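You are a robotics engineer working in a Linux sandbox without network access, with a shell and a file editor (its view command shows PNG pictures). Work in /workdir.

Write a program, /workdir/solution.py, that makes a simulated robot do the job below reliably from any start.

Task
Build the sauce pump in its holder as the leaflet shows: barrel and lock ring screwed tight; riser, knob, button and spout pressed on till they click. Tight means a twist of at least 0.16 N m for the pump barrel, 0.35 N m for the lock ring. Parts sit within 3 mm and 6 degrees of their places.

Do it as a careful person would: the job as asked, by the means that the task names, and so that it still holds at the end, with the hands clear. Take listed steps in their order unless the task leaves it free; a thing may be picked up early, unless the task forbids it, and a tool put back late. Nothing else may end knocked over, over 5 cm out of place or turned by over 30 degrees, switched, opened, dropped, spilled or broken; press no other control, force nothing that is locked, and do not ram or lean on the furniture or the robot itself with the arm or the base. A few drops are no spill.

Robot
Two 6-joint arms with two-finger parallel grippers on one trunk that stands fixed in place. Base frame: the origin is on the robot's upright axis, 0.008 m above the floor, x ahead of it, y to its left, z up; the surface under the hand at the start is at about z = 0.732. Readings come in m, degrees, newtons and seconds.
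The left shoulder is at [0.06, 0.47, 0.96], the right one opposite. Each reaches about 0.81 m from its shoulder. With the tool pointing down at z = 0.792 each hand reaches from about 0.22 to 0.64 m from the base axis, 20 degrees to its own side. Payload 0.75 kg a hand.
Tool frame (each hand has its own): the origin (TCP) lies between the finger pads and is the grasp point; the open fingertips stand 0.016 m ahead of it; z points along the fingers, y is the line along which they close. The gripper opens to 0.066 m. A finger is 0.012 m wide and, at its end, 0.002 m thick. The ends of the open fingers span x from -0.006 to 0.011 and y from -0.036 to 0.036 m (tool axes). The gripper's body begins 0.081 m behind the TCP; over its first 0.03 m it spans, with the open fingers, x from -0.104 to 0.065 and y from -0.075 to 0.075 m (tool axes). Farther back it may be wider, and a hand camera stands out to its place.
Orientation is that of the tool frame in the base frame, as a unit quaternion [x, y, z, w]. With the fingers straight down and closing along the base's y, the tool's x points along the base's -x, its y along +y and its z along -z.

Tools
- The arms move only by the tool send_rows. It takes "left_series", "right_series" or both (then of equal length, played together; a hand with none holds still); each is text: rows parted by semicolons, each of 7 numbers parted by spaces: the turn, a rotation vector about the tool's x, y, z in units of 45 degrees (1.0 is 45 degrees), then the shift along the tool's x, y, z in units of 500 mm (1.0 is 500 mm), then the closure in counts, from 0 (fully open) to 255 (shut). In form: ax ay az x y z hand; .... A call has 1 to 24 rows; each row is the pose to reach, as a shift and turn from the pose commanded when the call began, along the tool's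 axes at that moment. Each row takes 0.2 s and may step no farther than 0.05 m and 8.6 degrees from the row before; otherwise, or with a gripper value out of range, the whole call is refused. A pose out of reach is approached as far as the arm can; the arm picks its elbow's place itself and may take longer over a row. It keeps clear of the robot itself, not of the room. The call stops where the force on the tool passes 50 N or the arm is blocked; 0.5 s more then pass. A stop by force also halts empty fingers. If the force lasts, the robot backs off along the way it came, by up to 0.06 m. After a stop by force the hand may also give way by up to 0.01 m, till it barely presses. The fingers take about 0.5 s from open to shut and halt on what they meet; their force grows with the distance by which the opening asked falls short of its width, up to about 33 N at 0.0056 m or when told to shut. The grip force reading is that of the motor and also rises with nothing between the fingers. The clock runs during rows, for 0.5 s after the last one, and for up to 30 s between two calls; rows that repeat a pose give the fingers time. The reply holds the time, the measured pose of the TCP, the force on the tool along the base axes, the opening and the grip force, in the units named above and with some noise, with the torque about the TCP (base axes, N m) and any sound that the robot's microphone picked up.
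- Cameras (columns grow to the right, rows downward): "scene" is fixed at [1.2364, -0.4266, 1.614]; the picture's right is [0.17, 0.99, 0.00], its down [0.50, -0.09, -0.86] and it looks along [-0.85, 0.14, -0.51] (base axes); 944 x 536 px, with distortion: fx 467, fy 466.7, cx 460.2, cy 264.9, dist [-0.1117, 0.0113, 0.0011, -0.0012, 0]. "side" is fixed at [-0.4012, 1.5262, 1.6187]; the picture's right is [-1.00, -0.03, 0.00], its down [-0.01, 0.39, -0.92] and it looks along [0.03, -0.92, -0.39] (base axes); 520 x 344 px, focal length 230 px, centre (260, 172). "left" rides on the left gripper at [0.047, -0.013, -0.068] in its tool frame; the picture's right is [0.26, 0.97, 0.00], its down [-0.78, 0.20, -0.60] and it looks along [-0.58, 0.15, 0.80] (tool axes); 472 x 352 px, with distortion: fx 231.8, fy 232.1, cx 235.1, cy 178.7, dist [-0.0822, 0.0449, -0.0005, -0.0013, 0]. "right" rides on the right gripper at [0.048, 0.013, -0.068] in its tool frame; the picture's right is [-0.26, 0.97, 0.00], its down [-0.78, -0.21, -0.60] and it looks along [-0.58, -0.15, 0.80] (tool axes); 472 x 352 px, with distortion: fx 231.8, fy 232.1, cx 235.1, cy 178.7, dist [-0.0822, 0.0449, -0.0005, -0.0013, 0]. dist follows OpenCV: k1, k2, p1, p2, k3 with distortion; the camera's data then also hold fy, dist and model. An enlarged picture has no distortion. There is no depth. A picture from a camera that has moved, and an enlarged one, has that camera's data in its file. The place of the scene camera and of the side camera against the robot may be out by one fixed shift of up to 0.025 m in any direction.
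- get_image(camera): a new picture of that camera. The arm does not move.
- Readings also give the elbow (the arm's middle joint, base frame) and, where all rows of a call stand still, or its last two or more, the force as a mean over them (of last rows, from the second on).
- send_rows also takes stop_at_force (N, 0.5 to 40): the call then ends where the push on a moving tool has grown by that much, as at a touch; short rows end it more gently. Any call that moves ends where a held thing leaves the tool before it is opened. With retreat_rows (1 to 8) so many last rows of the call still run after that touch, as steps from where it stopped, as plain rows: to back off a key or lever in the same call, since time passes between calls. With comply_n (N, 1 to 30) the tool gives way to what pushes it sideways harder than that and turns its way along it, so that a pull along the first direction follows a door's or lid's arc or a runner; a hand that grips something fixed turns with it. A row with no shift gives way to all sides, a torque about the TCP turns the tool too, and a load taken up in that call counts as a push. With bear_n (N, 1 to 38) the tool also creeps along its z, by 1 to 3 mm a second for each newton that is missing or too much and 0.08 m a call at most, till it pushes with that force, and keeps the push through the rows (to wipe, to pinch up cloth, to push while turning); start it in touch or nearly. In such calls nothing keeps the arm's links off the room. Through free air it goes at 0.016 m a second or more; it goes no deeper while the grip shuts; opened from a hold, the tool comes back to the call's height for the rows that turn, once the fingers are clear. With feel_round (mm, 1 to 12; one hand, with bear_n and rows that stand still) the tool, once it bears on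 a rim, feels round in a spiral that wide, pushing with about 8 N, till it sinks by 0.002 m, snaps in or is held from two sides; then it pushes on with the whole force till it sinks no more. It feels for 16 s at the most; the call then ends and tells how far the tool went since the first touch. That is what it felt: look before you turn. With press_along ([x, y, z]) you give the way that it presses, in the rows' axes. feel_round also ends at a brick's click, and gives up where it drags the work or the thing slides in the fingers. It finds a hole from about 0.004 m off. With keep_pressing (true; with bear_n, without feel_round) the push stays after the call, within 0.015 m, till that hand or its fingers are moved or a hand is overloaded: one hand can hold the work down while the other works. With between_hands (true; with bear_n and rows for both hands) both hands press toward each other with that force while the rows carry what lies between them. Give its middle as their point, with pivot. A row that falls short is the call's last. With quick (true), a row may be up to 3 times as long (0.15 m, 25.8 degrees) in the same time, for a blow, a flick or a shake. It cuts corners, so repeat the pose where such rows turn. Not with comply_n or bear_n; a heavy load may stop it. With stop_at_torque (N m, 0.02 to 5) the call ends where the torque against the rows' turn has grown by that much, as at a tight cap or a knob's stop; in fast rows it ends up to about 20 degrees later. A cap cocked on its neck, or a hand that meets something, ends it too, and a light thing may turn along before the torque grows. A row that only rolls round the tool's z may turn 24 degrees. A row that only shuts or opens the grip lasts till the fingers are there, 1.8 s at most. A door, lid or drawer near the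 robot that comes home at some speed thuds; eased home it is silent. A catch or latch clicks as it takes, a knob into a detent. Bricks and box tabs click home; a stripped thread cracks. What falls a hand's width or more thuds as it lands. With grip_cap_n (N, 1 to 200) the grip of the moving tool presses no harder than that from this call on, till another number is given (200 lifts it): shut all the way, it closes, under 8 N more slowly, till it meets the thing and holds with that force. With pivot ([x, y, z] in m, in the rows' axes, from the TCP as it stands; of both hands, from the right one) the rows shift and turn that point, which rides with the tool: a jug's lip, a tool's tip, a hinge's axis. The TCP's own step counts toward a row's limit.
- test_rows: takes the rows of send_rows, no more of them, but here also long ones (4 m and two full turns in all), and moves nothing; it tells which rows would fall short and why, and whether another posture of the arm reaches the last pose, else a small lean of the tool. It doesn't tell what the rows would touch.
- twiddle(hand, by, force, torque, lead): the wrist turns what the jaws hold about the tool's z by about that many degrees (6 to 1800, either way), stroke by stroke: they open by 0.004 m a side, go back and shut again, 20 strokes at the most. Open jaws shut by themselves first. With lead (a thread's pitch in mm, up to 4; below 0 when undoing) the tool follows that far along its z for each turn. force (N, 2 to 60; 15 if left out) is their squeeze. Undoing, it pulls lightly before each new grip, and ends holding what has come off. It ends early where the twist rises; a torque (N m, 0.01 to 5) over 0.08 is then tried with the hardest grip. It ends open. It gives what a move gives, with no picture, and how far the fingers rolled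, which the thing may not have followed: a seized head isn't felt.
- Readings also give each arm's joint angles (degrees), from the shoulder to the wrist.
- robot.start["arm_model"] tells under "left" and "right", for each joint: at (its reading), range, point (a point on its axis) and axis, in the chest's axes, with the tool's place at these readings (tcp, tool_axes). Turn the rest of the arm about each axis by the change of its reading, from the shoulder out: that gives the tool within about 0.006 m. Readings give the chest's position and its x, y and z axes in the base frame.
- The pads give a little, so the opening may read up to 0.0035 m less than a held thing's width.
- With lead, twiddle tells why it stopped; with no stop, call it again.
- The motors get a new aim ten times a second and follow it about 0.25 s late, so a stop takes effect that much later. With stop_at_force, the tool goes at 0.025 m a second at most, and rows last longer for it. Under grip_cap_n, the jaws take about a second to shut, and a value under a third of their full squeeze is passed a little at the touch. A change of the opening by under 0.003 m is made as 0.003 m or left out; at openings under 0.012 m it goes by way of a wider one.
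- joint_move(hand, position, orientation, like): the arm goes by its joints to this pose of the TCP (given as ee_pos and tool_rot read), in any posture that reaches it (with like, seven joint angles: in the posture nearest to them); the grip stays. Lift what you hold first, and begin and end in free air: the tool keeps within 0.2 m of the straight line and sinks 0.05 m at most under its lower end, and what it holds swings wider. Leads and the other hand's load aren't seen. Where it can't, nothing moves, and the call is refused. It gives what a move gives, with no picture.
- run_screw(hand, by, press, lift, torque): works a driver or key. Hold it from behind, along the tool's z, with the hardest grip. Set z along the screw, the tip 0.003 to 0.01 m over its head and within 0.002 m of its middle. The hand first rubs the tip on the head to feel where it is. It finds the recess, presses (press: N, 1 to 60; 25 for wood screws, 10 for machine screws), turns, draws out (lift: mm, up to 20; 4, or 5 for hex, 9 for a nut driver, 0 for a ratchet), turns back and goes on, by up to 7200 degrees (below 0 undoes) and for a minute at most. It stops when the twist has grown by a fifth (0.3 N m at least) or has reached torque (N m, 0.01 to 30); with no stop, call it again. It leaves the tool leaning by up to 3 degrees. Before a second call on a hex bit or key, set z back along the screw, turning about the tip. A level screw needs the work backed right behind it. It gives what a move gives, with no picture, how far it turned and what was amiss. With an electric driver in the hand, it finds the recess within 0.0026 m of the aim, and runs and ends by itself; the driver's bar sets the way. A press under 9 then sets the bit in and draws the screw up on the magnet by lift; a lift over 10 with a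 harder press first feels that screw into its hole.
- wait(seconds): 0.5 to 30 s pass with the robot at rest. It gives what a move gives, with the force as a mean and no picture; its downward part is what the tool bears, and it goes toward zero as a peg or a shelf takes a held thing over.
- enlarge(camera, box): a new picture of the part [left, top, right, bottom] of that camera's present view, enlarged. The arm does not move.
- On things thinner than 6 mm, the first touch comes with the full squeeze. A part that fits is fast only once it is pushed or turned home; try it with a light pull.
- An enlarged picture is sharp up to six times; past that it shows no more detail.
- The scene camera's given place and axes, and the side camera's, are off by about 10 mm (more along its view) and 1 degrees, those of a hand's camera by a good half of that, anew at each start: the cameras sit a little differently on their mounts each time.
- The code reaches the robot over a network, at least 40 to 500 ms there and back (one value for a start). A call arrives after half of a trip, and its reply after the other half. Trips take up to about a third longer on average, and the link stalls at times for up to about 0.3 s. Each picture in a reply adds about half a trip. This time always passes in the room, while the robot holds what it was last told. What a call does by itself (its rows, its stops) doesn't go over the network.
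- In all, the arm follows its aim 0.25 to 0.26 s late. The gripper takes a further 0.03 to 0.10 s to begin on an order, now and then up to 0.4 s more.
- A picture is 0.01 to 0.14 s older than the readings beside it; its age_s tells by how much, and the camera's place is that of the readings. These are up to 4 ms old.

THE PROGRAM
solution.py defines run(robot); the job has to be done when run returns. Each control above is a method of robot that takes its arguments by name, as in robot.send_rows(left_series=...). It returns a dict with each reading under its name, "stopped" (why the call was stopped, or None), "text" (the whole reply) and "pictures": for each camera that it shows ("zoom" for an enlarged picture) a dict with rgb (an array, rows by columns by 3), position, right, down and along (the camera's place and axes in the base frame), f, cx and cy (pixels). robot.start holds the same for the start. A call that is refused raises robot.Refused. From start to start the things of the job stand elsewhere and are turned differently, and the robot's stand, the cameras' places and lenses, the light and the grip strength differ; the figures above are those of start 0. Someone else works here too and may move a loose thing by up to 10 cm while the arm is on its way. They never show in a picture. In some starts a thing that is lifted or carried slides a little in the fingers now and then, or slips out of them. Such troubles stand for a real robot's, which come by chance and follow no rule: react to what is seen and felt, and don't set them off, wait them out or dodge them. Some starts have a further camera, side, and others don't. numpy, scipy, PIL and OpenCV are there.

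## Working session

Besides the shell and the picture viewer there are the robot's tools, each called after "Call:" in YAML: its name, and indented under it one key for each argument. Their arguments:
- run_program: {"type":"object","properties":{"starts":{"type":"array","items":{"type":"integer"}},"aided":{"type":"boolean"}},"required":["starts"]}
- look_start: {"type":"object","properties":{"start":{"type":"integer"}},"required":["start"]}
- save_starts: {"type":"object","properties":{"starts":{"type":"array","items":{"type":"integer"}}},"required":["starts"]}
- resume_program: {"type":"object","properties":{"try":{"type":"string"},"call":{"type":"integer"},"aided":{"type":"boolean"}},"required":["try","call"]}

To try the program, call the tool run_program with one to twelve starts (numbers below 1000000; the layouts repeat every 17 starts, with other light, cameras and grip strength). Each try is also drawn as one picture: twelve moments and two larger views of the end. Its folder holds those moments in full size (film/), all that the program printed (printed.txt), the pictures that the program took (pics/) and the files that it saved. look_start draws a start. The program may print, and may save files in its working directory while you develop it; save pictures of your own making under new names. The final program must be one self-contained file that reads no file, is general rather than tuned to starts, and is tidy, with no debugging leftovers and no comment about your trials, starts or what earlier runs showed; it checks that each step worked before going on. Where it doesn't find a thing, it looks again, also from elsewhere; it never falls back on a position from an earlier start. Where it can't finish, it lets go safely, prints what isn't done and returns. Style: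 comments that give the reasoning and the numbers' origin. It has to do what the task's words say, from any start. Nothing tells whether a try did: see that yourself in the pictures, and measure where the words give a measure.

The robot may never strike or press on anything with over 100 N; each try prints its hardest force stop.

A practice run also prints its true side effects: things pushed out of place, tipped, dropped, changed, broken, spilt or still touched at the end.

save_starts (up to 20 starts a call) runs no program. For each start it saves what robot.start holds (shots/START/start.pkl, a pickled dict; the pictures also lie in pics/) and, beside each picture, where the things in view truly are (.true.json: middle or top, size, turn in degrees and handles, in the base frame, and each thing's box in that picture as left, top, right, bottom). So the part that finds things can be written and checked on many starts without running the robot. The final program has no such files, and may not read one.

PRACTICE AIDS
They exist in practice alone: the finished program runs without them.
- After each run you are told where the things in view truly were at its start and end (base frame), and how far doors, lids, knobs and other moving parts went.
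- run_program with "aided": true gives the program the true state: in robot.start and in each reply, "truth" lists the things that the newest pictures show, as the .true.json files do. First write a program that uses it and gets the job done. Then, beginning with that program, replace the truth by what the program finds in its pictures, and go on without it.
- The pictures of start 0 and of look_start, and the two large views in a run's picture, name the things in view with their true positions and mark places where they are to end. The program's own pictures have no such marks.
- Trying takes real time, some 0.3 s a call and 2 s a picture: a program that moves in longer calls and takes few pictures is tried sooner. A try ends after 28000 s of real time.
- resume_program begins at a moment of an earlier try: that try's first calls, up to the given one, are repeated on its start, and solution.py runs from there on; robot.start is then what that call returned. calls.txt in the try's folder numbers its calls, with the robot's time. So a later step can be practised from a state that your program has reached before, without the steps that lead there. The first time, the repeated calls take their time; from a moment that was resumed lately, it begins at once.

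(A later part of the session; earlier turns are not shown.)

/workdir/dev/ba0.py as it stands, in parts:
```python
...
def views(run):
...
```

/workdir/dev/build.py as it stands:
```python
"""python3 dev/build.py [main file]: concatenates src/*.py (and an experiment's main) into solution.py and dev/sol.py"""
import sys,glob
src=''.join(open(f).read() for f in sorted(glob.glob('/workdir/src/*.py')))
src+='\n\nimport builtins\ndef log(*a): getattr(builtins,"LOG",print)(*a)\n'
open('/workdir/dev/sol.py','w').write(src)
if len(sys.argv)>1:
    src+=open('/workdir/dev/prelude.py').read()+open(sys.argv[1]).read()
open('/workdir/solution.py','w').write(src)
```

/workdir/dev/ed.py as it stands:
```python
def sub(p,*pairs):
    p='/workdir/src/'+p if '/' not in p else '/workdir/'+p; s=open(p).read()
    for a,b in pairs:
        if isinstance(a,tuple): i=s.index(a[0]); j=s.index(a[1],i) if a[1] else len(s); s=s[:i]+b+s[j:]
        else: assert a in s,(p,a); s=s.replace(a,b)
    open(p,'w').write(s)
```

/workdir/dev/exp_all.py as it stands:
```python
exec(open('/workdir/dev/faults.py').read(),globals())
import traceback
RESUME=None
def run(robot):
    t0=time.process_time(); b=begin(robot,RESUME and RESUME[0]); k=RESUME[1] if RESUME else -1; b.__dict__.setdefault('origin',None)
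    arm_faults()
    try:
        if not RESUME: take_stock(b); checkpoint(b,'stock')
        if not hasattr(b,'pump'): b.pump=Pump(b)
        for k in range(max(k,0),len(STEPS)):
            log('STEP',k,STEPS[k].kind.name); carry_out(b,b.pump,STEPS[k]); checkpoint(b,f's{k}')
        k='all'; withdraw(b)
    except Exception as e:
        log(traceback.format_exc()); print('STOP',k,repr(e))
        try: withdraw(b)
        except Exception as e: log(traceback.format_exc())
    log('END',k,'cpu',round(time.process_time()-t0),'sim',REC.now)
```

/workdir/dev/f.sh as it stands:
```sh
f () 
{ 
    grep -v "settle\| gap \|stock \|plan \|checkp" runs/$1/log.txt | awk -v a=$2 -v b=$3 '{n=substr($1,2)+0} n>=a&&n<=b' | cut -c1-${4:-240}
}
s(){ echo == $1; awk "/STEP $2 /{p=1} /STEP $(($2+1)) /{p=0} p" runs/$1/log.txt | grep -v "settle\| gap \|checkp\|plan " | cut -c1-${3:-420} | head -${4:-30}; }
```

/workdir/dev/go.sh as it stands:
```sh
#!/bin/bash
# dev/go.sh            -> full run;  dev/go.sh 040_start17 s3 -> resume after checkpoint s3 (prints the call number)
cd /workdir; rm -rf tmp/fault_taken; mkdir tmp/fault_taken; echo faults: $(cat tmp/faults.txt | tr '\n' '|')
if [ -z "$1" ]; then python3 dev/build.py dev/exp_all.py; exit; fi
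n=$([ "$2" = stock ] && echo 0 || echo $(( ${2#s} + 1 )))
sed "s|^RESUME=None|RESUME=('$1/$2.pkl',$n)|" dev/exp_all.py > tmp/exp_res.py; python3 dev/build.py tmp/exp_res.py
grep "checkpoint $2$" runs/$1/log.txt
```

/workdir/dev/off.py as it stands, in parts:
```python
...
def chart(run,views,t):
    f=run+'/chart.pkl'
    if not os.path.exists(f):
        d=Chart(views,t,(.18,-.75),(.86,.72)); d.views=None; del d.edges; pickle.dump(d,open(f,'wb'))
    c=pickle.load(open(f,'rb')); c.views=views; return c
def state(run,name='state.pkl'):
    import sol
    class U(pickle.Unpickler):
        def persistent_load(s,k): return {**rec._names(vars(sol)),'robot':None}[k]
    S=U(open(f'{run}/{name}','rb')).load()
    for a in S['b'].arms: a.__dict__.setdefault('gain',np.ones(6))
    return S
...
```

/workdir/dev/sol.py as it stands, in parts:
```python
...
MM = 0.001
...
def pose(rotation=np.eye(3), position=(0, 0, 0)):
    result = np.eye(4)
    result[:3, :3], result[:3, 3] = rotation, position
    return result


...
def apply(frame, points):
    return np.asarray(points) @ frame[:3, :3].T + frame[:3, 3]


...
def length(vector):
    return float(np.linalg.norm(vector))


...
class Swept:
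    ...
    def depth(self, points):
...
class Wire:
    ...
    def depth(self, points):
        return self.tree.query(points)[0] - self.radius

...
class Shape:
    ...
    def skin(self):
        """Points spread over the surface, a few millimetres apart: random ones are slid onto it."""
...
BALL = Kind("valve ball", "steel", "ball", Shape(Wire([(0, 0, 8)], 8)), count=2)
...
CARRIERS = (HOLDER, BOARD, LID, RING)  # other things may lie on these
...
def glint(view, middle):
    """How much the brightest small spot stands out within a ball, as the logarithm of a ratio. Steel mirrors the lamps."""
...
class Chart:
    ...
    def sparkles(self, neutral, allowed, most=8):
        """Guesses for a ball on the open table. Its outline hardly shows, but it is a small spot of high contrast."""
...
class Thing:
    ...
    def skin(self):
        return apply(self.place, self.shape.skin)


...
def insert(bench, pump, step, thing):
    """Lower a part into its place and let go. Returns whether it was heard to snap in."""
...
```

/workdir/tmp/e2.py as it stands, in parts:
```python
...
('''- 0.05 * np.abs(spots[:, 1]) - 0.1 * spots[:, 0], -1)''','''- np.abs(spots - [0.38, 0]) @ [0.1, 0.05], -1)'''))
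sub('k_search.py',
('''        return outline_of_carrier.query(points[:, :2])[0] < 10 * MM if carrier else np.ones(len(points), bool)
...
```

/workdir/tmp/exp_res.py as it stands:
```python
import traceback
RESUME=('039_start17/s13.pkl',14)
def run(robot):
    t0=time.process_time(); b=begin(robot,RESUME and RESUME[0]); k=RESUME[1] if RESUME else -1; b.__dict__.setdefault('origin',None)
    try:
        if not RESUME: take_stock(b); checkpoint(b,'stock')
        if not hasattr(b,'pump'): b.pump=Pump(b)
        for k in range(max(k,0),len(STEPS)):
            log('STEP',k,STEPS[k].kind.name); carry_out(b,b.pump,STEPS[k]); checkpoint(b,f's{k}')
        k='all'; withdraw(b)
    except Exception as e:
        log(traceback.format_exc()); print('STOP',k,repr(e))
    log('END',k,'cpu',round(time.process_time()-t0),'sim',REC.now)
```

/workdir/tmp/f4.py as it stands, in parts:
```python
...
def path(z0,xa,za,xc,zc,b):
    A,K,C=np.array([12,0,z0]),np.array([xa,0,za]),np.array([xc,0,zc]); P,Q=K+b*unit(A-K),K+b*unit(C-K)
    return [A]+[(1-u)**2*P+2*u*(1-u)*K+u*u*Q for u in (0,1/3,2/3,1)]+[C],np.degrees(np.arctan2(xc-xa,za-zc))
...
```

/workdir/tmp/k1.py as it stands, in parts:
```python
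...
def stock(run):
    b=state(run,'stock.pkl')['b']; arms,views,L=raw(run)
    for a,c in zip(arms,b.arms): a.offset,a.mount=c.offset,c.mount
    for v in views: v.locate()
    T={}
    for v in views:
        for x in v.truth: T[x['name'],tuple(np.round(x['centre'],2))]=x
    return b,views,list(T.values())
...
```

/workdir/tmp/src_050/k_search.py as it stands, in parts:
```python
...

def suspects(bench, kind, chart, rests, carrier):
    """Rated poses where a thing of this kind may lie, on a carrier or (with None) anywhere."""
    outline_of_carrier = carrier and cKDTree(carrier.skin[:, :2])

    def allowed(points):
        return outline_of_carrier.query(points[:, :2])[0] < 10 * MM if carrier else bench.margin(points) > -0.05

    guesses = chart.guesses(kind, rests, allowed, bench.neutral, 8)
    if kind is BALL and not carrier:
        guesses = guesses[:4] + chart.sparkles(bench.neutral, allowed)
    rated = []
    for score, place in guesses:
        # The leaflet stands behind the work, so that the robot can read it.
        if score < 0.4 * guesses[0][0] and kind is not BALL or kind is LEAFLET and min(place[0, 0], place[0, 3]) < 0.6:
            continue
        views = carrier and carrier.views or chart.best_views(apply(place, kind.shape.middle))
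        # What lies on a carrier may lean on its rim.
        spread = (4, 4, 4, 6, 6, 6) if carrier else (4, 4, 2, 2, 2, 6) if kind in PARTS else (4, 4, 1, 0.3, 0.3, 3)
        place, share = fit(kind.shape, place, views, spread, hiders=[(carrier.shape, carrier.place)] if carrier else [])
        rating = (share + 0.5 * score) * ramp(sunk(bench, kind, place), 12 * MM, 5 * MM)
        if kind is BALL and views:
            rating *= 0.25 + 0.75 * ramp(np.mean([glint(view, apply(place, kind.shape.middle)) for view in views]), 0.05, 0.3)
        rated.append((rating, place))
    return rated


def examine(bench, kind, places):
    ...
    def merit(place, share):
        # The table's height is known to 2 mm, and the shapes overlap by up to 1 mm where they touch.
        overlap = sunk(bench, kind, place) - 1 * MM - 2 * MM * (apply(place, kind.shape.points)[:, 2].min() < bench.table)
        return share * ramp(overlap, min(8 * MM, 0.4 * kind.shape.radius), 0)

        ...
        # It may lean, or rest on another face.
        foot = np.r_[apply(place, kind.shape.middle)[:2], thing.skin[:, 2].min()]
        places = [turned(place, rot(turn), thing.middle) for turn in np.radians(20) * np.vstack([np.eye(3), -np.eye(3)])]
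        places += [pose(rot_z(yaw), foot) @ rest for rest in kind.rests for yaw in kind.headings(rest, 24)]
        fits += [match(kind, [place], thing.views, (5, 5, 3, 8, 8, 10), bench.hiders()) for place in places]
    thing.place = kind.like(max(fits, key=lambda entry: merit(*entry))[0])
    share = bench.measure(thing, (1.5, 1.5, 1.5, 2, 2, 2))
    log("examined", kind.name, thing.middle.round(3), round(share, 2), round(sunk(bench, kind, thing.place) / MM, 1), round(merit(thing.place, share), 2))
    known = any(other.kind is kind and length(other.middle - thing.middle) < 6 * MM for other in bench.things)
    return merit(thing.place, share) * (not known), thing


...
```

```bash
cd /workdir && export OMP_NUM_THREADS=1 && python3 - <<'E'
import sys; sys.path.insert(0,'dev')
from ed import sub
sub('k_search.py',('''def suspects(bench''','''def glints_on(carrier, most=4):
    """Guesses for a ball on a carrier: the level or hollow spots over which its close-ups show a glint."""
    low, high = carrier.shape.points.min(0), carrier.shape.points.max(0)
    heights = np.arange(high[2] + 9 * MM, 8 * MM, -MM)
    columns = np.stack(np.meshgrid(*[np.arange(low[k], high[k], 3 * MM) for k in (0, 1)], heights), -1)
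    touching = carrier.shape.depth(columns) < 8 * MM
    drop = touching.argmax(-1).astype(np.uint8)
    steady = (drop > 0) & (drop == cv2.dilate(drop, np.ones((3, 3))))
    middles = apply(carrier.place, columns[(*np.nonzero(steady), drop[steady])])
    scores, found = np.array([min(glint(view, middle) for view in carrier.views[-2:]) for middle in middles]), []
    while len(found) < most and scores.max() > 0.1:
        found.append((scores.max() / 2, pose(position=middles[scores.argmax()] - BALL.shape.middle)))
        scores[np.linalg.norm(middles - middles[scores.argmax()], axis=1) < 12 * MM] = 0
    return found


def suspects(bench'''),('''    if kind is BALL and not carrier:
        guesses = guesses[:4] + chart.sparkles(bench.neutral, allowed)
''','''    if kind is BALL and not carrier:
        guesses = guesses[:4] + chart.sparkles(bench.neutral, allowed)
    elif kind is BALL and carrier.views:
        guesses += glints_on(carrier)
'''))
E
python3 dev/build.py >/dev/null; cat > tmp/b1.py <<'E'
import sys; sys.path.insert(0,'dev')
from off import *
class C:
    def guesses(s,*a): return []
for f in sorted(glob.glob('runs/04[456]_*/stock.pkl')+glob.glob('runs/050_*/stock.pkl'))[::-1]:
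    run=os.path.dirname(f); S=state(run,'stock.pkl'); b=S['b']
    balls=[t.middle for t in b.things if t.kind is BALL]+([np.array([.519,-.123,b.table+.013])] if '76' in run else [])
    b.things=[t for t in b.things if t.kind is not BALL]
    for c in b.things:
        if c.kind in CARRIERS and c.views:
            on=[m for m in balls if cKDTree(c.skin[:,:2]).query(m[:2])[0]<.008]
            t=time.time(); g=sorted(suspects(b,BALL,C(),None,c),key=lambda e:-e[0])
            if on or g and g[0][0]>.2:
                print(run,c.kind.name,len(on),[(round(s,2),round(min(length(apply(m,BALL.shape.middle)-o) for o in balls)*1e3)) for s,m in g],round(time.time()-t,1))
E
python3 tmp/b1.py | sed 's/np.float64//g'; . dev/f.sh; grep -n "examined valve ball\|stock valve ball" runs/050_start76/log.txt | head -30
```

```text
runs/050_start94 holder 0 [((0.25), 226), ((0.21), 164), ((0.19), 65), ((0.08), 170)] 0.8
runs/050_start94 drying board 1 [((0.48), 2), ((0.44), 3)] 0.9
runs/050_start90 holder 1 [((0.67), 2), ((0.64), 3), ((0.3), 63), ((0.3), 93)] 0.9
runs/050_start90 drying board 1 [((0.48), 4), ((0.42), 5), ((0.13), 53), ((0.1), 71)] 1.0
runs/050_start79 pump lid 0 [((0.29), 199), ((0.25), 198), ((0.06), 187), ((0.06), 165)] 0.8
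runs/050_start79 holder 0 [((0.36), 194), ((0.31), 31), ((0.25), 31), ((0.04), 158)] 0.8
runs/050_start78 holder 0 [((0.3), 376), ((0.17), 348), ((0.15), 350), ((0.12), 352)] 0.8
runs/050_start78 drying board 1 [((0.6), 3), ((0.57), 2), ((0.48), 3)] 0.9
runs/050_start76 holder 1 [((0.62), 7), ((0.59), 7), ((0.54), 8), ((0.28), 168)] 0.8
runs/050_start76 portion ring 1 [((0.82), 2), ((0.79), 3), ((0.57), 2), ((0.53), 3)] 0.2
runs/050_start75 holder 0 [((0.34), 233), ((0.3), 185), ((0.27), 63), ((0.11), 207)] 0.9
runs/050_start74 holder 0 [((0.43), 340), ((0.31), 271), ((0.06), 308), ((0.06), 306)] 0.9
runs/050_start71 pump lid 0 [((0.32), 120), ((0.27), 120), ((0.11), 209), ((0.07), 134)] 0.8
runs/050_start71 holder 0 [((0.22), 271), ((0.17), 283), ((0.09), 296), ((0.06), 297)] 0.9
runs/050_start67 holder 0 [((0.24), 208), ((0.21), 210), ((0.12), 65)] 0.8
runs/050_start66 holder 0 [((0.38), 124), ((0.31), 183), ((0.05), 170), ((0.05), 169)] 0.8
runs/046_start77 holder 0 [((0.32), 163), ((0.3), 222), ((0.24), 163), ((0.18), 138)] 0.8
runs/046_start77 drying board 1 [((0.64), 1), ((0.57), 1), ((0.04), 140)] 0.9
runs/046_start72 holder 0 [((0.27), 384), ((0.23), 244), ((0.18), 316), ((0.05), 267)] 0.8
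runs/046_start70 holder 0 [((0.43), 127), ((0.38), 127), ((0.37), 68), ((0.28), 192)] 0.8
runs/046_start69 holder 0 [((0.33), 476), ((0.15), 434), ((0.13), 320), ((0.11), 434)] 0.8
runs/046_start68 holder 0 [((0.32), 313), ((0.22), 121), ((0.1), 204), ((0.09), 300)] 0.8
runs/046_start65 holder 0 [((0.31), 263), ((0.28), 258), ((0.18), 123), ((0.07), 134)] 0.9
runs/046_start65 drying board 1 [((0.67), 1), ((0.61), 1), ((0.51), 2), ((0.21), 112)] 1.0
runs/046_start64 holder 0 [((0.21), 253), ((0.21), 151), ((0.14), 58), ((0.09), 213)] 0.8
runs/046_start63 holder 0 [((0.29), 486), ((0.28), 447), ((0.25), 327), ((0.12), 310)] 0.8
runs/046_start62 pump lid 0 [((0.35), 200), ((0.06), 188), ((0.06), 190), ((0.04), 180)] 0.8
runs/046_start62 holder 0 [((0.35), 28), ((0.34), 30), ((0.34), 131), ((0.05), 30)] 0.9
runs/046_start61 holder 0 [((0.45), 372), ((0.29), 221), ((0.2), 355), ((0.18), 356)] 0.8
runs/046_start61 drying board 1 [((0.78), 3), ((0.66), 3), ((0.46), 4), ((0.15), 105)] 0.9
runs/045_start73 holder 1 [((0.72), 2), ((0.66), 2), ((0.41), 11), ((0.23), 131)] 0.8
runs/045_start73 drying board 1 [((0.69), 1), ((0.53), 2), ((0.18), 55), ((0.16), 64)] 0.9
runs/045_start60 holder 0 [((0.35), 162), ((0.29), 64), ((0.24), 226), ((0.22), 226)] 0.8
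runs/045_start60 drying board 1 [((0.57), 1), ((0.46), 1), ((0.44), 4)] 0.9
runs/045_start59 holder 1 [((0.63), 1), ((0.61), 2), ((0.31), 167), ((0.26), 166)] 0.8
runs/045_start59 portion ring 1 [((0.78), 1), ((0.67), 1), ((0.61), 2)] 0.2
runs/045_start58 holder 0 [((0.31), 165), ((0.23), 182)] 0.8
runs/045_start57 holder 0 [((0.27), 338), ((0.26), 157)] 0.8
runs/045_start54 pump lid 0 [((0.2), 119), ((0.1), 209), ((0.07), 139), ((0.06), 153)] 0.8
runs/045_start54 holder 0 [((0.38), 290), ((0.34), 283), ((0.32), 276), ((0.22), 268)] 0.8
runs/045_start52 holder 0 [((0.39), 477), ((0.34), 435), ((0.34), 480), ((0.27), 477)] 0.8
runs/045_start51 holder 0 [((0.27), 310), ((0.25), 312), ((0.24), 121), ((0.23), 306)] 0.8
runs/045_start50 holder 0 [((0.3), 67), ((0.24), 209), ((0.21), 208), ((0.19), 61)] 0.8
runs/045_start49 holder 0 [((0.29), 202), ((0.26), 128), ((0.23), 87), ((0.19), 194)] 0.8
runs/045_start49 drying board 0 [((0.27), 169), ((0.22), 174)] 0.9
runs/044_start55 pump lid 0 [((0.21), 188), ((0.08), 158), ((0.08), 193), ((0.08), 146)] 0.8
runs/044_start55 holder 0 [((0.43), 385), ((0.29), 332), ((0.29), 385), ((0.18), 292)] 0.8
runs/044_start53 holder 0 [((0.42), 124), ((0.35), 126), ((0.31), 188), ((0.04), 104)] 0.8
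runs/044_start48 holder 0 [((0.37), 305), ((0.28), 390), ((0.2), 396), ((0.09), 371)] 0.9
runs/044_start48 drying board 0 [((0.47), 292), ((0.39), 291)] 0.9
runs/044_start47 holder 0 [((0.32), 57), ((0.28), 249), ((0.28), 209), ((0.17), 201)] 0.8
runs/044_start47 drying board 0 [((0.24), 132), ((0.11), 105), ((0.08), 109), ((0.06), 130)] 1.0
runs/044_start46 holder 0 [((0.41), 407), ((0.32), 407), ((0.3), 349), ((0.13), 216)] 0.9
runs/044_start45 pump lid 0 [((0.31), 201), ((0.28), 200), ((0.05), 190), ((0.05), 186)] 0.8
runs/044_start45 holder 0 [((0.52), 29), ((0.27), 128), ((0.25), 29), ((0.04), 35)] 0.8
runs/044_start44 holder 0 [((0.45), 376), ((0.39), 378), ((0.09), 384), ((0.08), 359)] 0.8
runs/044_start44 drying board 1 [((0.63), 5), ((0.52), 6), ((0.06), 102), ((0.05), 123)] 0.9
runs/044_start43 holder 0 [((0.26), 224), ((0.25), 171), ((0.12), 140), ((0.09), 169)] 0.8
runs/044_start43 drying board 1 [((0.6), 1), ((0.52), 1)] 0.9
runs/044_start42 holder 1 [((0.63), 1), ((0.59), 1), ((0.51), 1), ((0.25), 166)] 0.9
runs/044_start42 portion ring 1 [((0.79), 1), ((0.73), 2), ((0.48), 2), ((0.42), 3)] 0.2
runs/044_start41 holder 0 [((0.23), 397), ((0.18), 402)] 0.8
runs/044_start40 holder 0 [((0.37), 337), ((0.37), 268), ((0.26), 156), ((0.21), 277)] 0.8
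31:[119] examined valve ball [ 0.36 -0.37  0.75] 0.47 1.2 0.45
32:[119] stock valve ball [ 0.36 -0.37  0.75]
33:[123] examined valve ball [ 0.37 -0.37  0.75] 0.59 2.1 0.39
34:[130] examined valve ball [0.55 0.04 0.73] 0.27 6.8 0.0
35:[136] examined valve ball [ 0.37 -0.37  0.75] 0.51 1.6 0.42
36:[136] stock valve ball None
86:[279] examined valve ball [ 0.37 -0.38  0.75] 0.0 2.4 0.0
```

```bash
cd /workdir && export OMP_NUM_THREADS=1 && python3 - <<'E'
import sys; sys.path.insert(0,'dev')
from ed import sub
sub('k_search.py',("scores.max() > 0.1:","scores.max() > 0.25:"),
('''def glints_on(''','''def is_known(bench, kind, place):
    return any(other.kind is kind and length(other.middle - apply(place, kind.shape.middle)) < 6 * MM for other in bench.things)


def glints_on('''),
('''    known = any(other.kind is kind and length(other.middle - thing.middle) < 6 * MM for other in bench.things)
    return merit(thing.place, share) * (not known), thing''','''    return merit(thing.place, share) * (not is_known(bench, kind, thing.place)), thing'''),
("rated.append((rating, place))","rated.append((rating * (not is_known(bench, kind, place)), place))"))
E
python3 dev/build.py >/dev/null; python3 tmp/b1.py | sed 's/np.float64//g' | head -30; dev/go.sh 050_start94 s5; dev/go.sh 050_start90 s2; dev/go.sh 050_start79 s5
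```

```text
runs/050_start94 drying board 1 [((0.44), 3)] 0.9
runs/050_start90 holder 1 [((0.67), 2), ((0.64), 3), ((0.3), 63)] 0.9
runs/050_start90 drying board 1 [((0.48), 4)] 0.9
runs/050_start79 holder 0 [((0.36), 194), ((0.31), 31), ((0.25), 31), ((0.04), 158)] 0.8
runs/050_start78 drying board 1 [((0.6), 3), ((0.57), 2)] 1.0
runs/050_start76 holder 1 [((0.62), 7), ((0.59), 7), ((0.54), 8)] 0.8
runs/050_start76 portion ring 1 [((0.82), 2), ((0.79), 3), ((0.53), 3)] 0.2
runs/050_start75 holder 0 [((0.34), 233), ((0.3), 185), ((0.27), 63), ((0.11), 207)] 0.8
runs/050_start74 holder 0 [((0.43), 340), ((0.31), 271)] 0.8
runs/050_start71 pump lid 0 [((0.32), 120), ((0.27), 120), ((0.11), 209), ((0.07), 134)] 0.8
runs/050_start71 holder 0 [((0.22), 271), ((0.17), 283)] 0.8
runs/050_start66 holder 0 [((0.38), 124), ((0.31), 183), ((0.05), 170), ((0.05), 169)] 0.8
runs/046_start77 holder 0 [((0.3), 222)] 0.8
runs/046_start77 drying board 1 [((0.64), 1)] 0.9
runs/046_start72 holder 0 [((0.27), 384), ((0.18), 316)] 0.8
runs/046_start70 holder 0 [((0.43), 127), ((0.38), 127), ((0.37), 68), ((0.28), 192)] 0.8
runs/046_start65 holder 0 [((0.31), 263), ((0.28), 258), ((0.18), 123), ((0.07), 134)] 0.8
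runs/046_start65 drying board 1 [((0.67), 1), ((0.61), 1), ((0.51), 2)] 0.9
runs/046_start63 holder 0 [((0.29), 486)] 0.8
runs/046_start62 pump lid 0 [((0.35), 200), ((0.06), 188), ((0.06), 190), ((0.04), 180)] 0.8
runs/046_start61 holder 0 [((0.45), 372), ((0.29), 221), ((0.2), 355), ((0.18), 356)] 0.9
runs/046_start61 drying board 1 [((0.78), 3), ((0.66), 3), ((0.46), 4)] 1.0
runs/045_start73 holder 1 [((0.72), 2)] 0.8
runs/045_start73 drying board 1 [((0.69), 1), ((0.53), 2)] 0.9
runs/045_start60 holder 0 [((0.35), 162), ((0.29), 64)] 0.8
runs/045_start60 drying board 1 [((0.57), 1), ((0.44), 4)] 0.9
runs/045_start59 holder 1 [((0.63), 1), ((0.61), 2)] 0.8
runs/045_start59 portion ring 1 [((0.78), 1), ((0.67), 1), ((0.61), 2)] 0.2
runs/045_start54 pump lid 0 [((0.2), 119), ((0.1), 209), ((0.07), 139), ((0.06), 153)] 0.8
runs/045_start54 holder 0 [((0.38), 290), ((0.34), 283), ((0.32), 276), ((0.22), 268)] 0.8
faults:
[446] checkpoint s5
faults:
[211] checkpoint s2
faults:
[345] checkpoint s5
```

```bash
cd /workdir && dev/go.sh && df -h /workdir | tail -1 && du -sh runs
```

```text
faults:
/dev/vda        252G   17G   65G  21% /
16G	runs
```

Call:
run_program:
  starts: [76,79,90,94,80,81,82,83,84,85]
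  aided: true

```text
start 76: the program ran to its end; ended at 2664 s after 1103 calls; force stops 0; side effects: none; picture: runs/051_start76/film.png
truly, at the start (base frame, m): valve block middle [0.308, 0.053, 0.75], turned 79.0 degrees; valve ball middle [0.373, -0.372, 0.747], turned -41.0 degrees; valve ball middle [0.519, -0.123, 0.746], turned -116.0 degrees; return spring middle [0.547, 0.17, 0.755], turned -98.0 degrees; piston middle [0.507, 0.092, 0.786], turned 20.0 degrees; rod guide middle [0.409, 0.174, 0.745], turned -103.0 degrees; pump lid middle [0.368, -0.253, 0.74], turned 88.0 degrees; portion ring middle [0.485, -0.394, 0.737], turned -99.0 degrees; portion ring middle [0.373, -0.372, 0.737], turned -76.0 degrees; pump barrel middle [0.412, 0.091, 0.758], turned -168.0 degrees; riser pipe middle [0.712, -0.286, 0.748], turned -154.0 degrees; lock ring middle [0.627, 0.016, 0.744], turned 146.0 degrees; pump knob middle [0.647, -0.101, 0.744], turned 60.0 degrees; colour button middle [0.478, -0.472, 0.74], turned -101.0 degrees; spout middle [0.515, -0.328, 0.743], turned -60.0 degrees; drying board middle [0.594, -0.309, 0.744], turned -88.0 degrees
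truly, at the end (base frame, m): valve block middle [0.511, -0.046, 0.755], turned -90.0 degrees; pump lid middle [0.511, -0.039, 0.852], turned -90.0 degrees; pump barrel middle [0.511, -0.018, 0.81], turned -173.0 degrees; riser pipe middle [0.511, -0.084, 0.814], turned -43.0 degrees; lock ring middle [0.511, -0.018, 0.859], turned 176.0 degrees; pump knob middle [0.511, -0.017, 0.911], turned -128.0 degrees; colour button middle [0.511, -0.017, 0.925], turned -145.0 degrees; spout middle [0.511, -0.105, 0.869], turned -90.0 degrees; ham rose middle [0.44, -0.692, 0.745], turned -105.0 degrees
pump barrel: it has shifted in the fingers
pump barrel: it slipped out of the fingers

start 79: the program ran to its end; ended at 1990 s after 847 calls; force stops 0; side effects: none; picture: runs/051_start79/film.png
truly, at the start (base frame, m): valve block middle [0.352, -0.082, 0.749], turned -169.0 degrees; valve ball middle [0.331, -0.46, 0.74], turned 151.0 degrees; return spring middle [0.491, 0.13, 0.755], turned 71.0 degrees; piston middle [0.587, 0.004, 0.785], turned -140.0 degrees; rod guide middle [0.41, 0.164, 0.744], turned 19.0 degrees; pump lid middle [0.395, -0.317, 0.739], turned -139.0 degrees; portion ring middle [0.44, -0.607, 0.737], turned 170.0 degrees; pump barrel middle [0.451, 0.001, 0.758], turned 92.0 degrees; riser pipe middle [0.355, -0.543, 0.747], turned -6.0 degrees; lock ring middle [0.519, 0.24, 0.743], turned 43.0 degrees; pump knob middle [0.639, -0.153, 0.744], turned 115.0 degrees; spout middle [0.514, -0.681, 0.742], turned -173.0 degrees
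truly, at the end (base frame, m): valve block middle [0.513, -0.177, 0.754], turned -88.0 degrees; return spring middle [0.511, -0.149, 0.782], turned 102.0 degrees; piston middle [0.512, -0.149, 0.857], turned 150.0 degrees; rod guide middle [0.512, -0.149, 0.863], turned -101.0 degrees; pump lid middle [0.512, -0.171, 0.852], turned -88.0 degrees; pump barrel middle [0.512, -0.149, 0.81], turned -74.0 degrees; riser pipe middle [0.514, -0.215, 0.814], turned -71.0 degrees; lock ring middle [0.512, -0.149, 0.859], turned 20.0 degrees; pump knob middle [0.512, -0.149, 0.911], turned -107.0 degrees; spout middle [0.515, -0.236, 0.868], turned -87.0 degrees

start 90: the program ran to its end; ended at 2746 s after 1036 calls; force stops 0; side effects: none; picture: runs/051_start90/film.png
truly, at the start (base frame, m): valve block middle [0.586, 0.272, 0.759], turned -100.0 degrees; valve ball middle [0.524, 0.05, 0.755], turned 45.0 degrees; valve ball middle [0.558, -0.12, 0.758], turned 167.0 degrees; return spring middle [0.347, 0.145, 0.764], turned 123.0 degrees; piston middle [0.623, 0.168, 0.795], turned 170.0 degrees; rod guide middle [0.3, 0.222, 0.754], turned -91.0 degrees; pump lid middle [0.371, -0.107, 0.749], turned -71.0 degrees; portion ring middle [0.38, -0.284, 0.746], turned 13.0 degrees; portion ring middle [0.479, -0.255, 0.746], turned -152.0 degrees; pump barrel middle [0.307, 0.324, 0.767], turned 146.0 degrees; riser pipe middle [0.602, -0.046, 0.762], turned 34.0 degrees; lock ring middle [0.453, 0.463, 0.753], turned 114.0 degrees; pump knob middle [0.473, -0.408, 0.753], turned -5.0 degrees; colour button middle [0.599, -0.317, 0.749], turned -90.0 degrees; spout middle [0.572, 0.143, 0.757], turned 107.0 degrees
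truly, at the end (base frame, m): valve block middle [0.481, 0.066, 0.764], turned -90.0 degrees; piston middle [0.48, 0.093, 0.867], turned 104.0 degrees; rod guide middle [0.48, 0.093, 0.872], turned 178.0 degrees; pump lid middle [0.481, 0.071, 0.861], turned -90.0 degrees; portion ring middle [0.48, 0.093, 0.888], turned 5.0 degrees; portion ring middle [0.48, 0.093, 0.897], turned -92.0 degrees; pump barrel middle [0.48, 0.094, 0.819], turned -160.0 degrees; riser pipe middle [0.481, 0.028, 0.823], turned -94.0 degrees; lock ring middle [0.48, 0.094, 0.868], turned -67.0 degrees; pump knob middle [0.48, 0.093, 0.92], turned 114.0 degrees; colour button middle [0.48, 0.093, 0.934], turned -134.0 degrees; spout middle [0.481, 0.006, 0.878], turned -90.0 degrees; ham rose middle [0.392, -0.577, 0.754], turned -107.0 degrees; ham rose middle [0.457, -0.575, 0.754], turned 108.0 degrees; ham dish middle [0.457, -0.578, 0.749], turned -90.0 degrees; artichoke quarter middle [0.392, -0.706, 0.752], turned -99.0 degrees
pump barrel: it has shifted in the fingers
pump barrel: it does not go in
pump barrel: it has shifted in the fingers

start 94: the program ran to its end; ended at 1788 s after 839 calls; force stops 0; side effects: none; picture: runs/051_start94/film.png
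truly, at the start (base frame, m): valve block middle [0.328, -0.08, 0.748], turned -172.0 degrees; valve ball middle [0.577, -0.362, 0.747], turned 154.0 degrees; valve ball middle [0.574, -0.154, 0.739], turned 12.0 degrees; return spring middle [0.357, 0.1, 0.754], turned -36.0 degrees; piston middle [0.288, 0.053, 0.784], turned -24.0 degrees; rod guide middle [0.297, 0.182, 0.743], turned 175.0 degrees; pump lid middle [0.353, -0.29, 0.738], turned -145.0 degrees; portion ring middle [0.533, -0.207, 0.736], turned -99.0 degrees; portion ring middle [0.3, -0.473, 0.736], turned -168.0 degrees; pump barrel middle [0.475, 0.287, 0.756], turned -96.0 degrees; riser pipe middle [0.463, -0.079, 0.754], turned 168.0 degrees; lock ring middle [0.555, 0.155, 0.742], turned 112.0 degrees; pump knob middle [0.634, -0.393, 0.743], turned -158.0 degrees; colour button middle [0.669, -0.296, 0.739], turned 88.0 degrees; spout middle [0.418, -0.482, 0.741], turned -137.0 degrees; drying board middle [0.543, -0.388, 0.742], turned -87.0 degrees
truly, at the end (base frame, m): valve block middle [0.46, -0.079, 0.753], turned -91.0 degrees; return spring middle [0.461, -0.052, 0.781], turned -123.0 degrees; piston middle [0.461, -0.051, 0.856], turned 20.0 degrees; rod guide middle [0.461, -0.05, 0.861], turned 43.0 degrees; pump lid middle [0.461, -0.073, 0.85], turned -93.0 degrees; portion ring middle [0.461, -0.051, 0.878], turned -122.0 degrees; portion ring middle [0.461, -0.051, 0.887], turned 82.0 degrees; pump barrel middle [0.46, -0.051, 0.809], turned 161.0 degrees; riser pipe middle [0.459, -0.117, 0.813], turned -8.0 degrees; lock ring middle [0.46, -0.051, 0.857], turned 34.0 degrees; pump knob middle [0.461, -0.051, 0.91], turned -69.0 degrees; colour button middle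 [0.461, -0.051, 0.924], turned 111.0 degrees; spout middle [0.459, -0.138, 0.867], turned -90.0 degrees; ham rose middle [0.375, -0.723, 0.743], turned -107.0 degrees; ham rose middle [0.44, -0.721, 0.743], turned 108.0 degrees; ham dish middle [0.44, -0.724, 0.738], turned -90.0 degrees
pump lid: it has shifted in the fingers

start 80: the program ran to its end; ended at 1326 s after 610 calls; force stops 0; side effects: none; picture: runs/051_start80/film.png
truly, at the start (base frame, m): valve block middle [0.353, 0.161, 0.758], turned 91.0 degrees; valve ball middle [0.326, -0.406, 0.749], turned 46.0 degrees; valve ball middle [0.716, -0.363, 0.749], turned -154.0 degrees; return spring middle [0.726, 0.283, 0.763], turned 34.0 degrees; piston middle [0.498, 0.206, 0.794], turned -104.0 degrees; rod guide middle [0.62, 0.101, 0.753], turned -77.0 degrees; pump lid middle [0.404, -0.206, 0.748], turned -93.0 degrees; portion ring middle [0.449, -0.461, 0.745], turned -132.0 degrees; pump barrel middle [0.453, 0.102, 0.766], turned -162.0 degrees; riser pipe middle [0.647, -0.068, 0.755], turned -53.0 degrees; lock ring middle [0.344, -0.069, 0.752], turned -98.0 degrees; pump knob middle [0.349, -0.35, 0.752], turned -29.0 degrees; colour button middle [0.544, -0.143, 0.748], turned 54.0 degrees; spout middle [0.264, -0.489, 0.75], turned -157.0 degrees; drying board middle [0.549, -0.291, 0.752], turned -95.0 degrees
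truly, at the end (base frame, m): valve block middle [0.498, -0.021, 0.763], turned -97.0 degrees; return spring middle [0.788, 0.272, 0.763], turned 36.0 degrees; piston middle [0.498, 0.206, 0.794], turned -104.0 degrees; rod guide middle [0.62, 0.101, 0.753], turned -77.0 degrees; pump lid middle [0.404, -0.206, 0.748], turned -93.0 degrees; portion ring middle [0.267, -0.233, 0.745], turned -4.0 degrees; pump barrel middle [0.501, 0.006, 0.818], turned 173.0 degrees; riser pipe middle [0.493, -0.059, 0.822], turned -23.0 degrees; lock ring middle [0.344, -0.069, 0.752], turned -98.0 degrees; pump knob middle [0.349, -0.35, 0.752], turned -29.0 degrees; colour button middle [0.544, -0.143, 0.748], turned 54.0 degrees; spout middle [0.264, -0.489, 0.751], turned -157.0 degrees; ham rose middle [0.35, -0.653, 0.753], turned -112.0 degrees; ham rose middle [0.415, -0.657, 0.753], turned 103.0 degrees; ham dish middle [0.415, -0.66, 0.748], turned -95.0 degrees; ham rose middle [0.48, -0.663, 0.753], turned -86.0 degrees
return spring: the hands find no way to bring the return spring there
return spring: the hands find no way to bring the return spring there
return spring: the hands find no way to bring the return spring there
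return spring: the hands find no way to bring the return spring there
return spring: the hands find no way to bring the return spring there
return spring: the hands find no way to bring the return spring there
return spring: the hands find no way to bring the return spring there
STOP 5 Barred('the hands find no way to bring the return spring there')

start 81: the program ran to its end; ended at 1476 s after 645 calls; force stops 0; side effects: none; picture: runs/051_start81/film.png
truly, at the start (base frame, m): valve block middle [0.452, 0.2, 0.751], turned -169.0 degrees; valve ball middle [0.425, -0.382, 0.742], turned 129.0 degrees; valve ball middle [0.578, -0.154, 0.742], turned -141.0 degrees; return spring middle [0.594, 0.105, 0.757], turned 54.0 degrees; piston middle [0.411, 0.401, 0.787], turned -79.0 degrees; rod guide middle [0.4, 0.307, 0.746], turned 29.0 degrees; pump lid middle [0.398, -0.226, 0.741], turned -102.0 degrees; portion ring middle [0.311, -0.104, 0.739], turned -99.0 degrees; portion ring middle [0.366, -0.429, 0.739], turned -78.0 degrees; pump barrel middle [0.65, 0.274, 0.759], turned 9.0 degrees; riser pipe middle [0.426, -0.046, 0.752], turned 179.0 degrees; lock ring middle [0.628, -0.047, 0.745], turned 125.0 degrees; pump knob middle [0.274, -0.348, 0.746], turned 116.0 degrees; colour button middle [0.372, -0.506, 0.742], turned 109.0 degrees; spout middle [0.58, -0.263, 0.752], turned -76.0 degrees; drying board middle [0.559, -0.297, 0.745], turned -84.0 degrees
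truly, at the end (base frame, m): valve block middle [0.494, -0.024, 0.756], turned -96.0 degrees; return spring middle [0.628, 0.276, 0.751], turned -173.0 degrees; piston middle [0.411, 0.401, 0.787], turned -79.0 degrees; rod guide middle [0.4, 0.307, 0.746], turned 29.0 degrees; pump lid middle [0.398, -0.226, 0.741], turned -102.0 degrees; portion ring middle [0.311, -0.104, 0.739], turned -99.0 degrees; portion ring middle [0.366, -0.429, 0.739], turned -78.0 degrees; pump barrel middle [0.496, 0.004, 0.812], turned 88.0 degrees; riser pipe middle [0.49, -0.061, 0.816], turned -118.0 degrees; lock ring middle [0.628, -0.047, 0.745], turned 125.0 degrees; pump knob middle [0.274, -0.348, 0.746], turned 116.0 degrees; colour button middle [0.372, -0.506, 0.742], turned 109.0 degrees; spout middle [0.58, -0.263, 0.752], turned -76.0 degrees; ham rose middle [0.353, -0.657, 0.746], turned -112.0 degrees; ham rose middle [0.418, -0.66, 0.746], turned 103.0 degrees; ham dish middle [0.417, -0.663, 0.741], turned -95.0 degrees
riser pipe: it slipped out of the fingers
riser pipe: it has shifted in the fingers
return spring: it slipped out of the fingers
STOP 5 Trouble('the return spring is nowhere to be seen')

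start 82: the program ran to its end; ended at 2245 s after 1021 calls; force stops 0; side effects: none; picture: runs/051_start82/film.png
truly, at the start (base frame, m): valve block middle [0.399, 0.376, 0.759], turned -12.0 degrees; valve ball middle [0.54, -0.053, 0.758], turned 4.0 degrees; return spring middle [0.547, 0.256, 0.764], turned 8.0 degrees; piston middle [0.446, 0.253, 0.795], turned -152.0 degrees; rod guide middle [0.608, 0.144, 0.754], turned 41.0 degrees; pump lid middle [0.384, -0.12, 0.749], turned 103.0 degrees; portion ring middle [0.357, -0.342, 0.746], turned -86.0 degrees; portion ring middle [0.398, -0.252, 0.746], turned -156.0 degrees; pump barrel middle [0.352, 0.125, 0.767], turned 12.0 degrees; riser pipe middle [0.596, -0.056, 0.762], turned -120.0 degrees; lock ring middle [0.425, 0.482, 0.753], turned 146.0 degrees; pump knob middle [0.324, -0.29, 0.753], turned -83.0 degrees; colour button middle [0.414, -0.299, 0.75], turned -72.0 degrees; spout middle [0.452, 0.044, 0.762], turned 13.0 degrees; drying board middle [0.566, -0.152, 0.753], turned -91.0 degrees
truly, at the end (base frame, m): valve block middle [0.481, 0.107, 0.764], turned -91.0 degrees; return spring middle [0.482, 0.135, 0.791], turned -174.0 degrees; piston middle [0.482, 0.134, 0.867], turned 88.0 degrees; rod guide middle [0.482, 0.135, 0.872], turned -4.0 degrees; pump lid middle [0.482, 0.113, 0.861], turned -93.0 degrees; portion ring middle [0.483, 0.134, 0.898], turned -64.0 degrees; pump barrel middle [0.482, 0.135, 0.82], turned -135.0 degrees; riser pipe middle [0.48, 0.069, 0.824], turned -129.0 degrees; lock ring middle [0.482, 0.135, 0.868], turned -109.0 degrees; pump knob middle [0.482, 0.134, 0.921], turned -135.0 degrees; colour button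 middle [0.482, 0.134, 0.935], turned -80.0 degrees; spout middle [0.48, 0.048, 0.878], turned -90.0 degrees; ham rose middle [0.398, -0.537, 0.754], turned -107.0 degrees; ham rose middle [0.463, -0.535, 0.754], turned 109.0 degrees; artichoke quarter middle [0.399, -0.666, 0.752], turned -98.0 degrees; ham dish middle [0.463, -0.538, 0.749], turned -89.0 degrees
riser pipe: it slipped out of the fingers
pump lid: it does not show at its place

start 83: the program ran to its end; ended at 1931 s after 902 calls; force stops 0; side effects: none; picture: runs/051_start83/film.png
truly, at the start (base frame, m): valve block middle [0.444, 0.127, 0.758], turned -175.0 degrees; valve ball middle [0.651, -0.158, 0.749], turned -8.0 degrees; valve ball middle [0.611, -0.076, 0.749], turned -56.0 degrees; return spring middle [0.645, 0.198, 0.764], turned 157.0 degrees; piston middle [0.487, 0.265, 0.794], turned 12.0 degrees; rod guide middle [0.548, 0.155, 0.753], turned -95.0 degrees; pump lid middle [0.399, -0.253, 0.748], turned -82.0 degrees; portion ring middle [0.475, -0.402, 0.746], turned 26.0 degrees; portion ring middle [0.324, -0.535, 0.746], turned -85.0 degrees; pump barrel middle [0.334, -0.047, 0.766], turned -61.0 degrees; riser pipe middle [0.358, -0.454, 0.756], turned 18.0 degrees; lock ring middle [0.621, 0.068, 0.752], turned -95.0 degrees; pump knob middle [0.57, -0.163, 0.753], turned -141.0 degrees; colour button middle [0.389, -0.372, 0.749], turned 69.0 degrees; spout middle [0.644, -0.306, 0.754], turned -108.0 degrees; drying board middle [0.594, -0.325, 0.752], turned -78.0 degrees
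truly, at the end (base frame, m): valve block middle [0.494, -0.048, 0.763], turned -94.0 degrees; return spring middle [0.497, -0.019, 0.791], turned -151.0 degrees; piston middle [0.496, -0.019, 0.866], turned -154.0 degrees; rod guide middle [0.496, -0.02, 0.871], turned -41.0 degrees; pump lid middle [0.495, -0.042, 0.86], turned -95.0 degrees; pump barrel middle [0.496, -0.02, 0.819], turned -94.0 degrees; riser pipe middle [0.491, -0.086, 0.823], turned -48.0 degrees; lock ring middle [0.496, -0.02, 0.867], turned -123.0 degrees; pump knob middle [0.496, -0.019, 0.92], turned -166.0 degrees; spout middle [0.49, -0.107, 0.877], turned -94.0 degrees; ham rose middle [0.379, -0.687, 0.753], turned -109.0 degrees; ham rose middle [0.444, -0.687, 0.753], turned 106.0 degrees; ham dish middle [0.443, -0.69, 0.748], turned -92.0 degrees

start 84: the program ran to its end; ended at 1906 s after 891 calls; force stops 0; side effects: none; picture: runs/051_start84/film.png
truly, at the start (base frame, m): valve block middle [0.369, 0.217, 0.757], turned -174.0 degrees; valve ball middle [0.452, -0.423, 0.748], turned -112.0 degrees; valve ball middle [0.479, -0.073, 0.748], turned 67.0 degrees; return spring middle [0.401, 0.304, 0.762], turned -105.0 degrees; piston middle [0.598, -0.061, 0.793], turned -12.0 degrees; rod guide middle [0.582, 0.133, 0.752], turned -50.0 degrees; pump lid middle [0.349, -0.178, 0.747], turned 148.0 degrees; portion ring middle [0.318, -0.372, 0.744], turned 98.0 degrees; portion ring middle [0.442, -0.344, 0.744], turned 167.0 degrees; pump barrel middle [0.324, 0.06, 0.765], turned 21.0 degrees; riser pipe middle [0.589, -0.398, 0.754], turned 24.0 degrees; lock ring middle [0.323, 0.322, 0.751], turned 17.0 degrees; pump knob middle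 [0.466, -0.493, 0.751], turned -155.0 degrees; colour button middle [0.666, -0.127, 0.747], turned 91.0 degrees; spout middle [0.716, -0.26, 0.749], turned -128.0 degrees; drying board middle [0.558, -0.216, 0.751], turned -90.0 degrees
truly, at the end (base frame, m): valve block middle [0.483, 0.048, 0.762], turned -90.0 degrees; valve ball middle [0.482, 0.077, 0.765], turned 76.0 degrees; return spring middle [0.483, 0.077, 0.789], turned 150.0 degrees; piston middle [0.483, 0.077, 0.865], turned -10.0 degrees; pump lid middle [0.483, 0.055, 0.859], turned -91.0 degrees; portion ring middle [0.483, 0.077, 0.895], turned 59.0 degrees; pump barrel middle [0.483, 0.076, 0.817], turned 75.0 degrees; lock ring middle [0.483, 0.076, 0.866], turned -109.0 degrees; pump knob middle [0.483, 0.077, 0.918], turned 136.0 degrees; colour button middle [0.483, 0.077, 0.932], turned 86.0 degrees; spout middle [0.482, -0.011, 0.876], turned -91.0 degrees; ham rose middle [0.393, -0.595, 0.752], turned -107.0 degrees; ham rose middle [0.458, -0.594, 0.752], turned 108.0 degrees; ham dish middle [0.458, -0.596, 0.747], turned -90.0 degrees; artichoke quarter middle [0.393, -0.724, 0.75], turned -99.0 degrees; ham rose middle [0.523, -0.593, 0.752], turned -81.0 degrees

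start 85: the program ran to its end; ended at 2041 s after 942 calls; force stops 0; side effects: none; picture: runs/051_start85/film.png
truly, at the start (base frame, m): valve block middle [0.311, 0.306, 0.749], turned 107.0 degrees; valve ball middle [0.617, -0.13, 0.74], turned 30.0 degrees; valve ball middle [0.635, -0.217, 0.74], turned -135.0 degrees; return spring middle [0.582, 0.163, 0.754], turned 159.0 degrees; piston middle [0.398, -0.056, 0.785], turned -65.0 degrees; rod guide middle [0.35, 0.151, 0.744], turned 177.0 degrees; pump lid middle [0.369, -0.186, 0.739], turned -90.0 degrees; portion ring middle [0.251, -0.092, 0.736], turned 17.0 degrees; portion ring middle [0.447, -0.294, 0.736], turned -92.0 degrees; pump barrel middle [0.31, 0.05, 0.757], turned -131.0 degrees; riser pipe middle [0.592, -0.04, 0.747], turned 12.0 degrees; lock ring middle [0.484, 0.354, 0.743], turned -135.0 degrees; pump knob middle [0.324, -0.052, 0.743], turned -128.0 degrees; colour button middle [0.645, -0.374, 0.739], turned 115.0 degrees; spout middle [0.619, -0.291, 0.746], turned -27.0 degrees; drying board middle [0.553, -0.225, 0.743], turned -86.0 degrees
truly, at the end (base frame, m): valve block middle [0.472, 0.029, 0.754], turned -89.0 degrees; piston middle [0.472, 0.056, 0.857], turned -72.0 degrees; rod guide middle [0.473, 0.056, 0.862], turned 11.0 degrees; pump lid middle [0.472, 0.036, 0.851], turned -89.0 degrees; portion ring middle [0.472, 0.056, 0.887], turned 176.0 degrees; riser pipe middle [0.473, -0.009, 0.813], turned -67.0 degrees; lock ring middle [0.472, 0.057, 0.858], turned -74.0 degrees; pump knob middle [0.472, 0.056, 0.91], turned -166.0 degrees; colour button middle [0.472, 0.056, 0.924], turned 97.0 degrees; spout middle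 [0.473, -0.03, 0.868], turned -89.0 degrees; ham rose middle [0.41, -0.617, 0.744], turned -105.0 degrees; ham rose middle [0.474, -0.613, 0.744], turned 110.0 degrees; ham dish middle [0.475, -0.616, 0.739], turned -88.0 degrees; artichoke quarter middle [0.415, -0.746, 0.742], turned -96.0 degrees
return spring: it has shifted in the fingers
return spring: it has shifted in the fingers
return spring: it is no longer there
```

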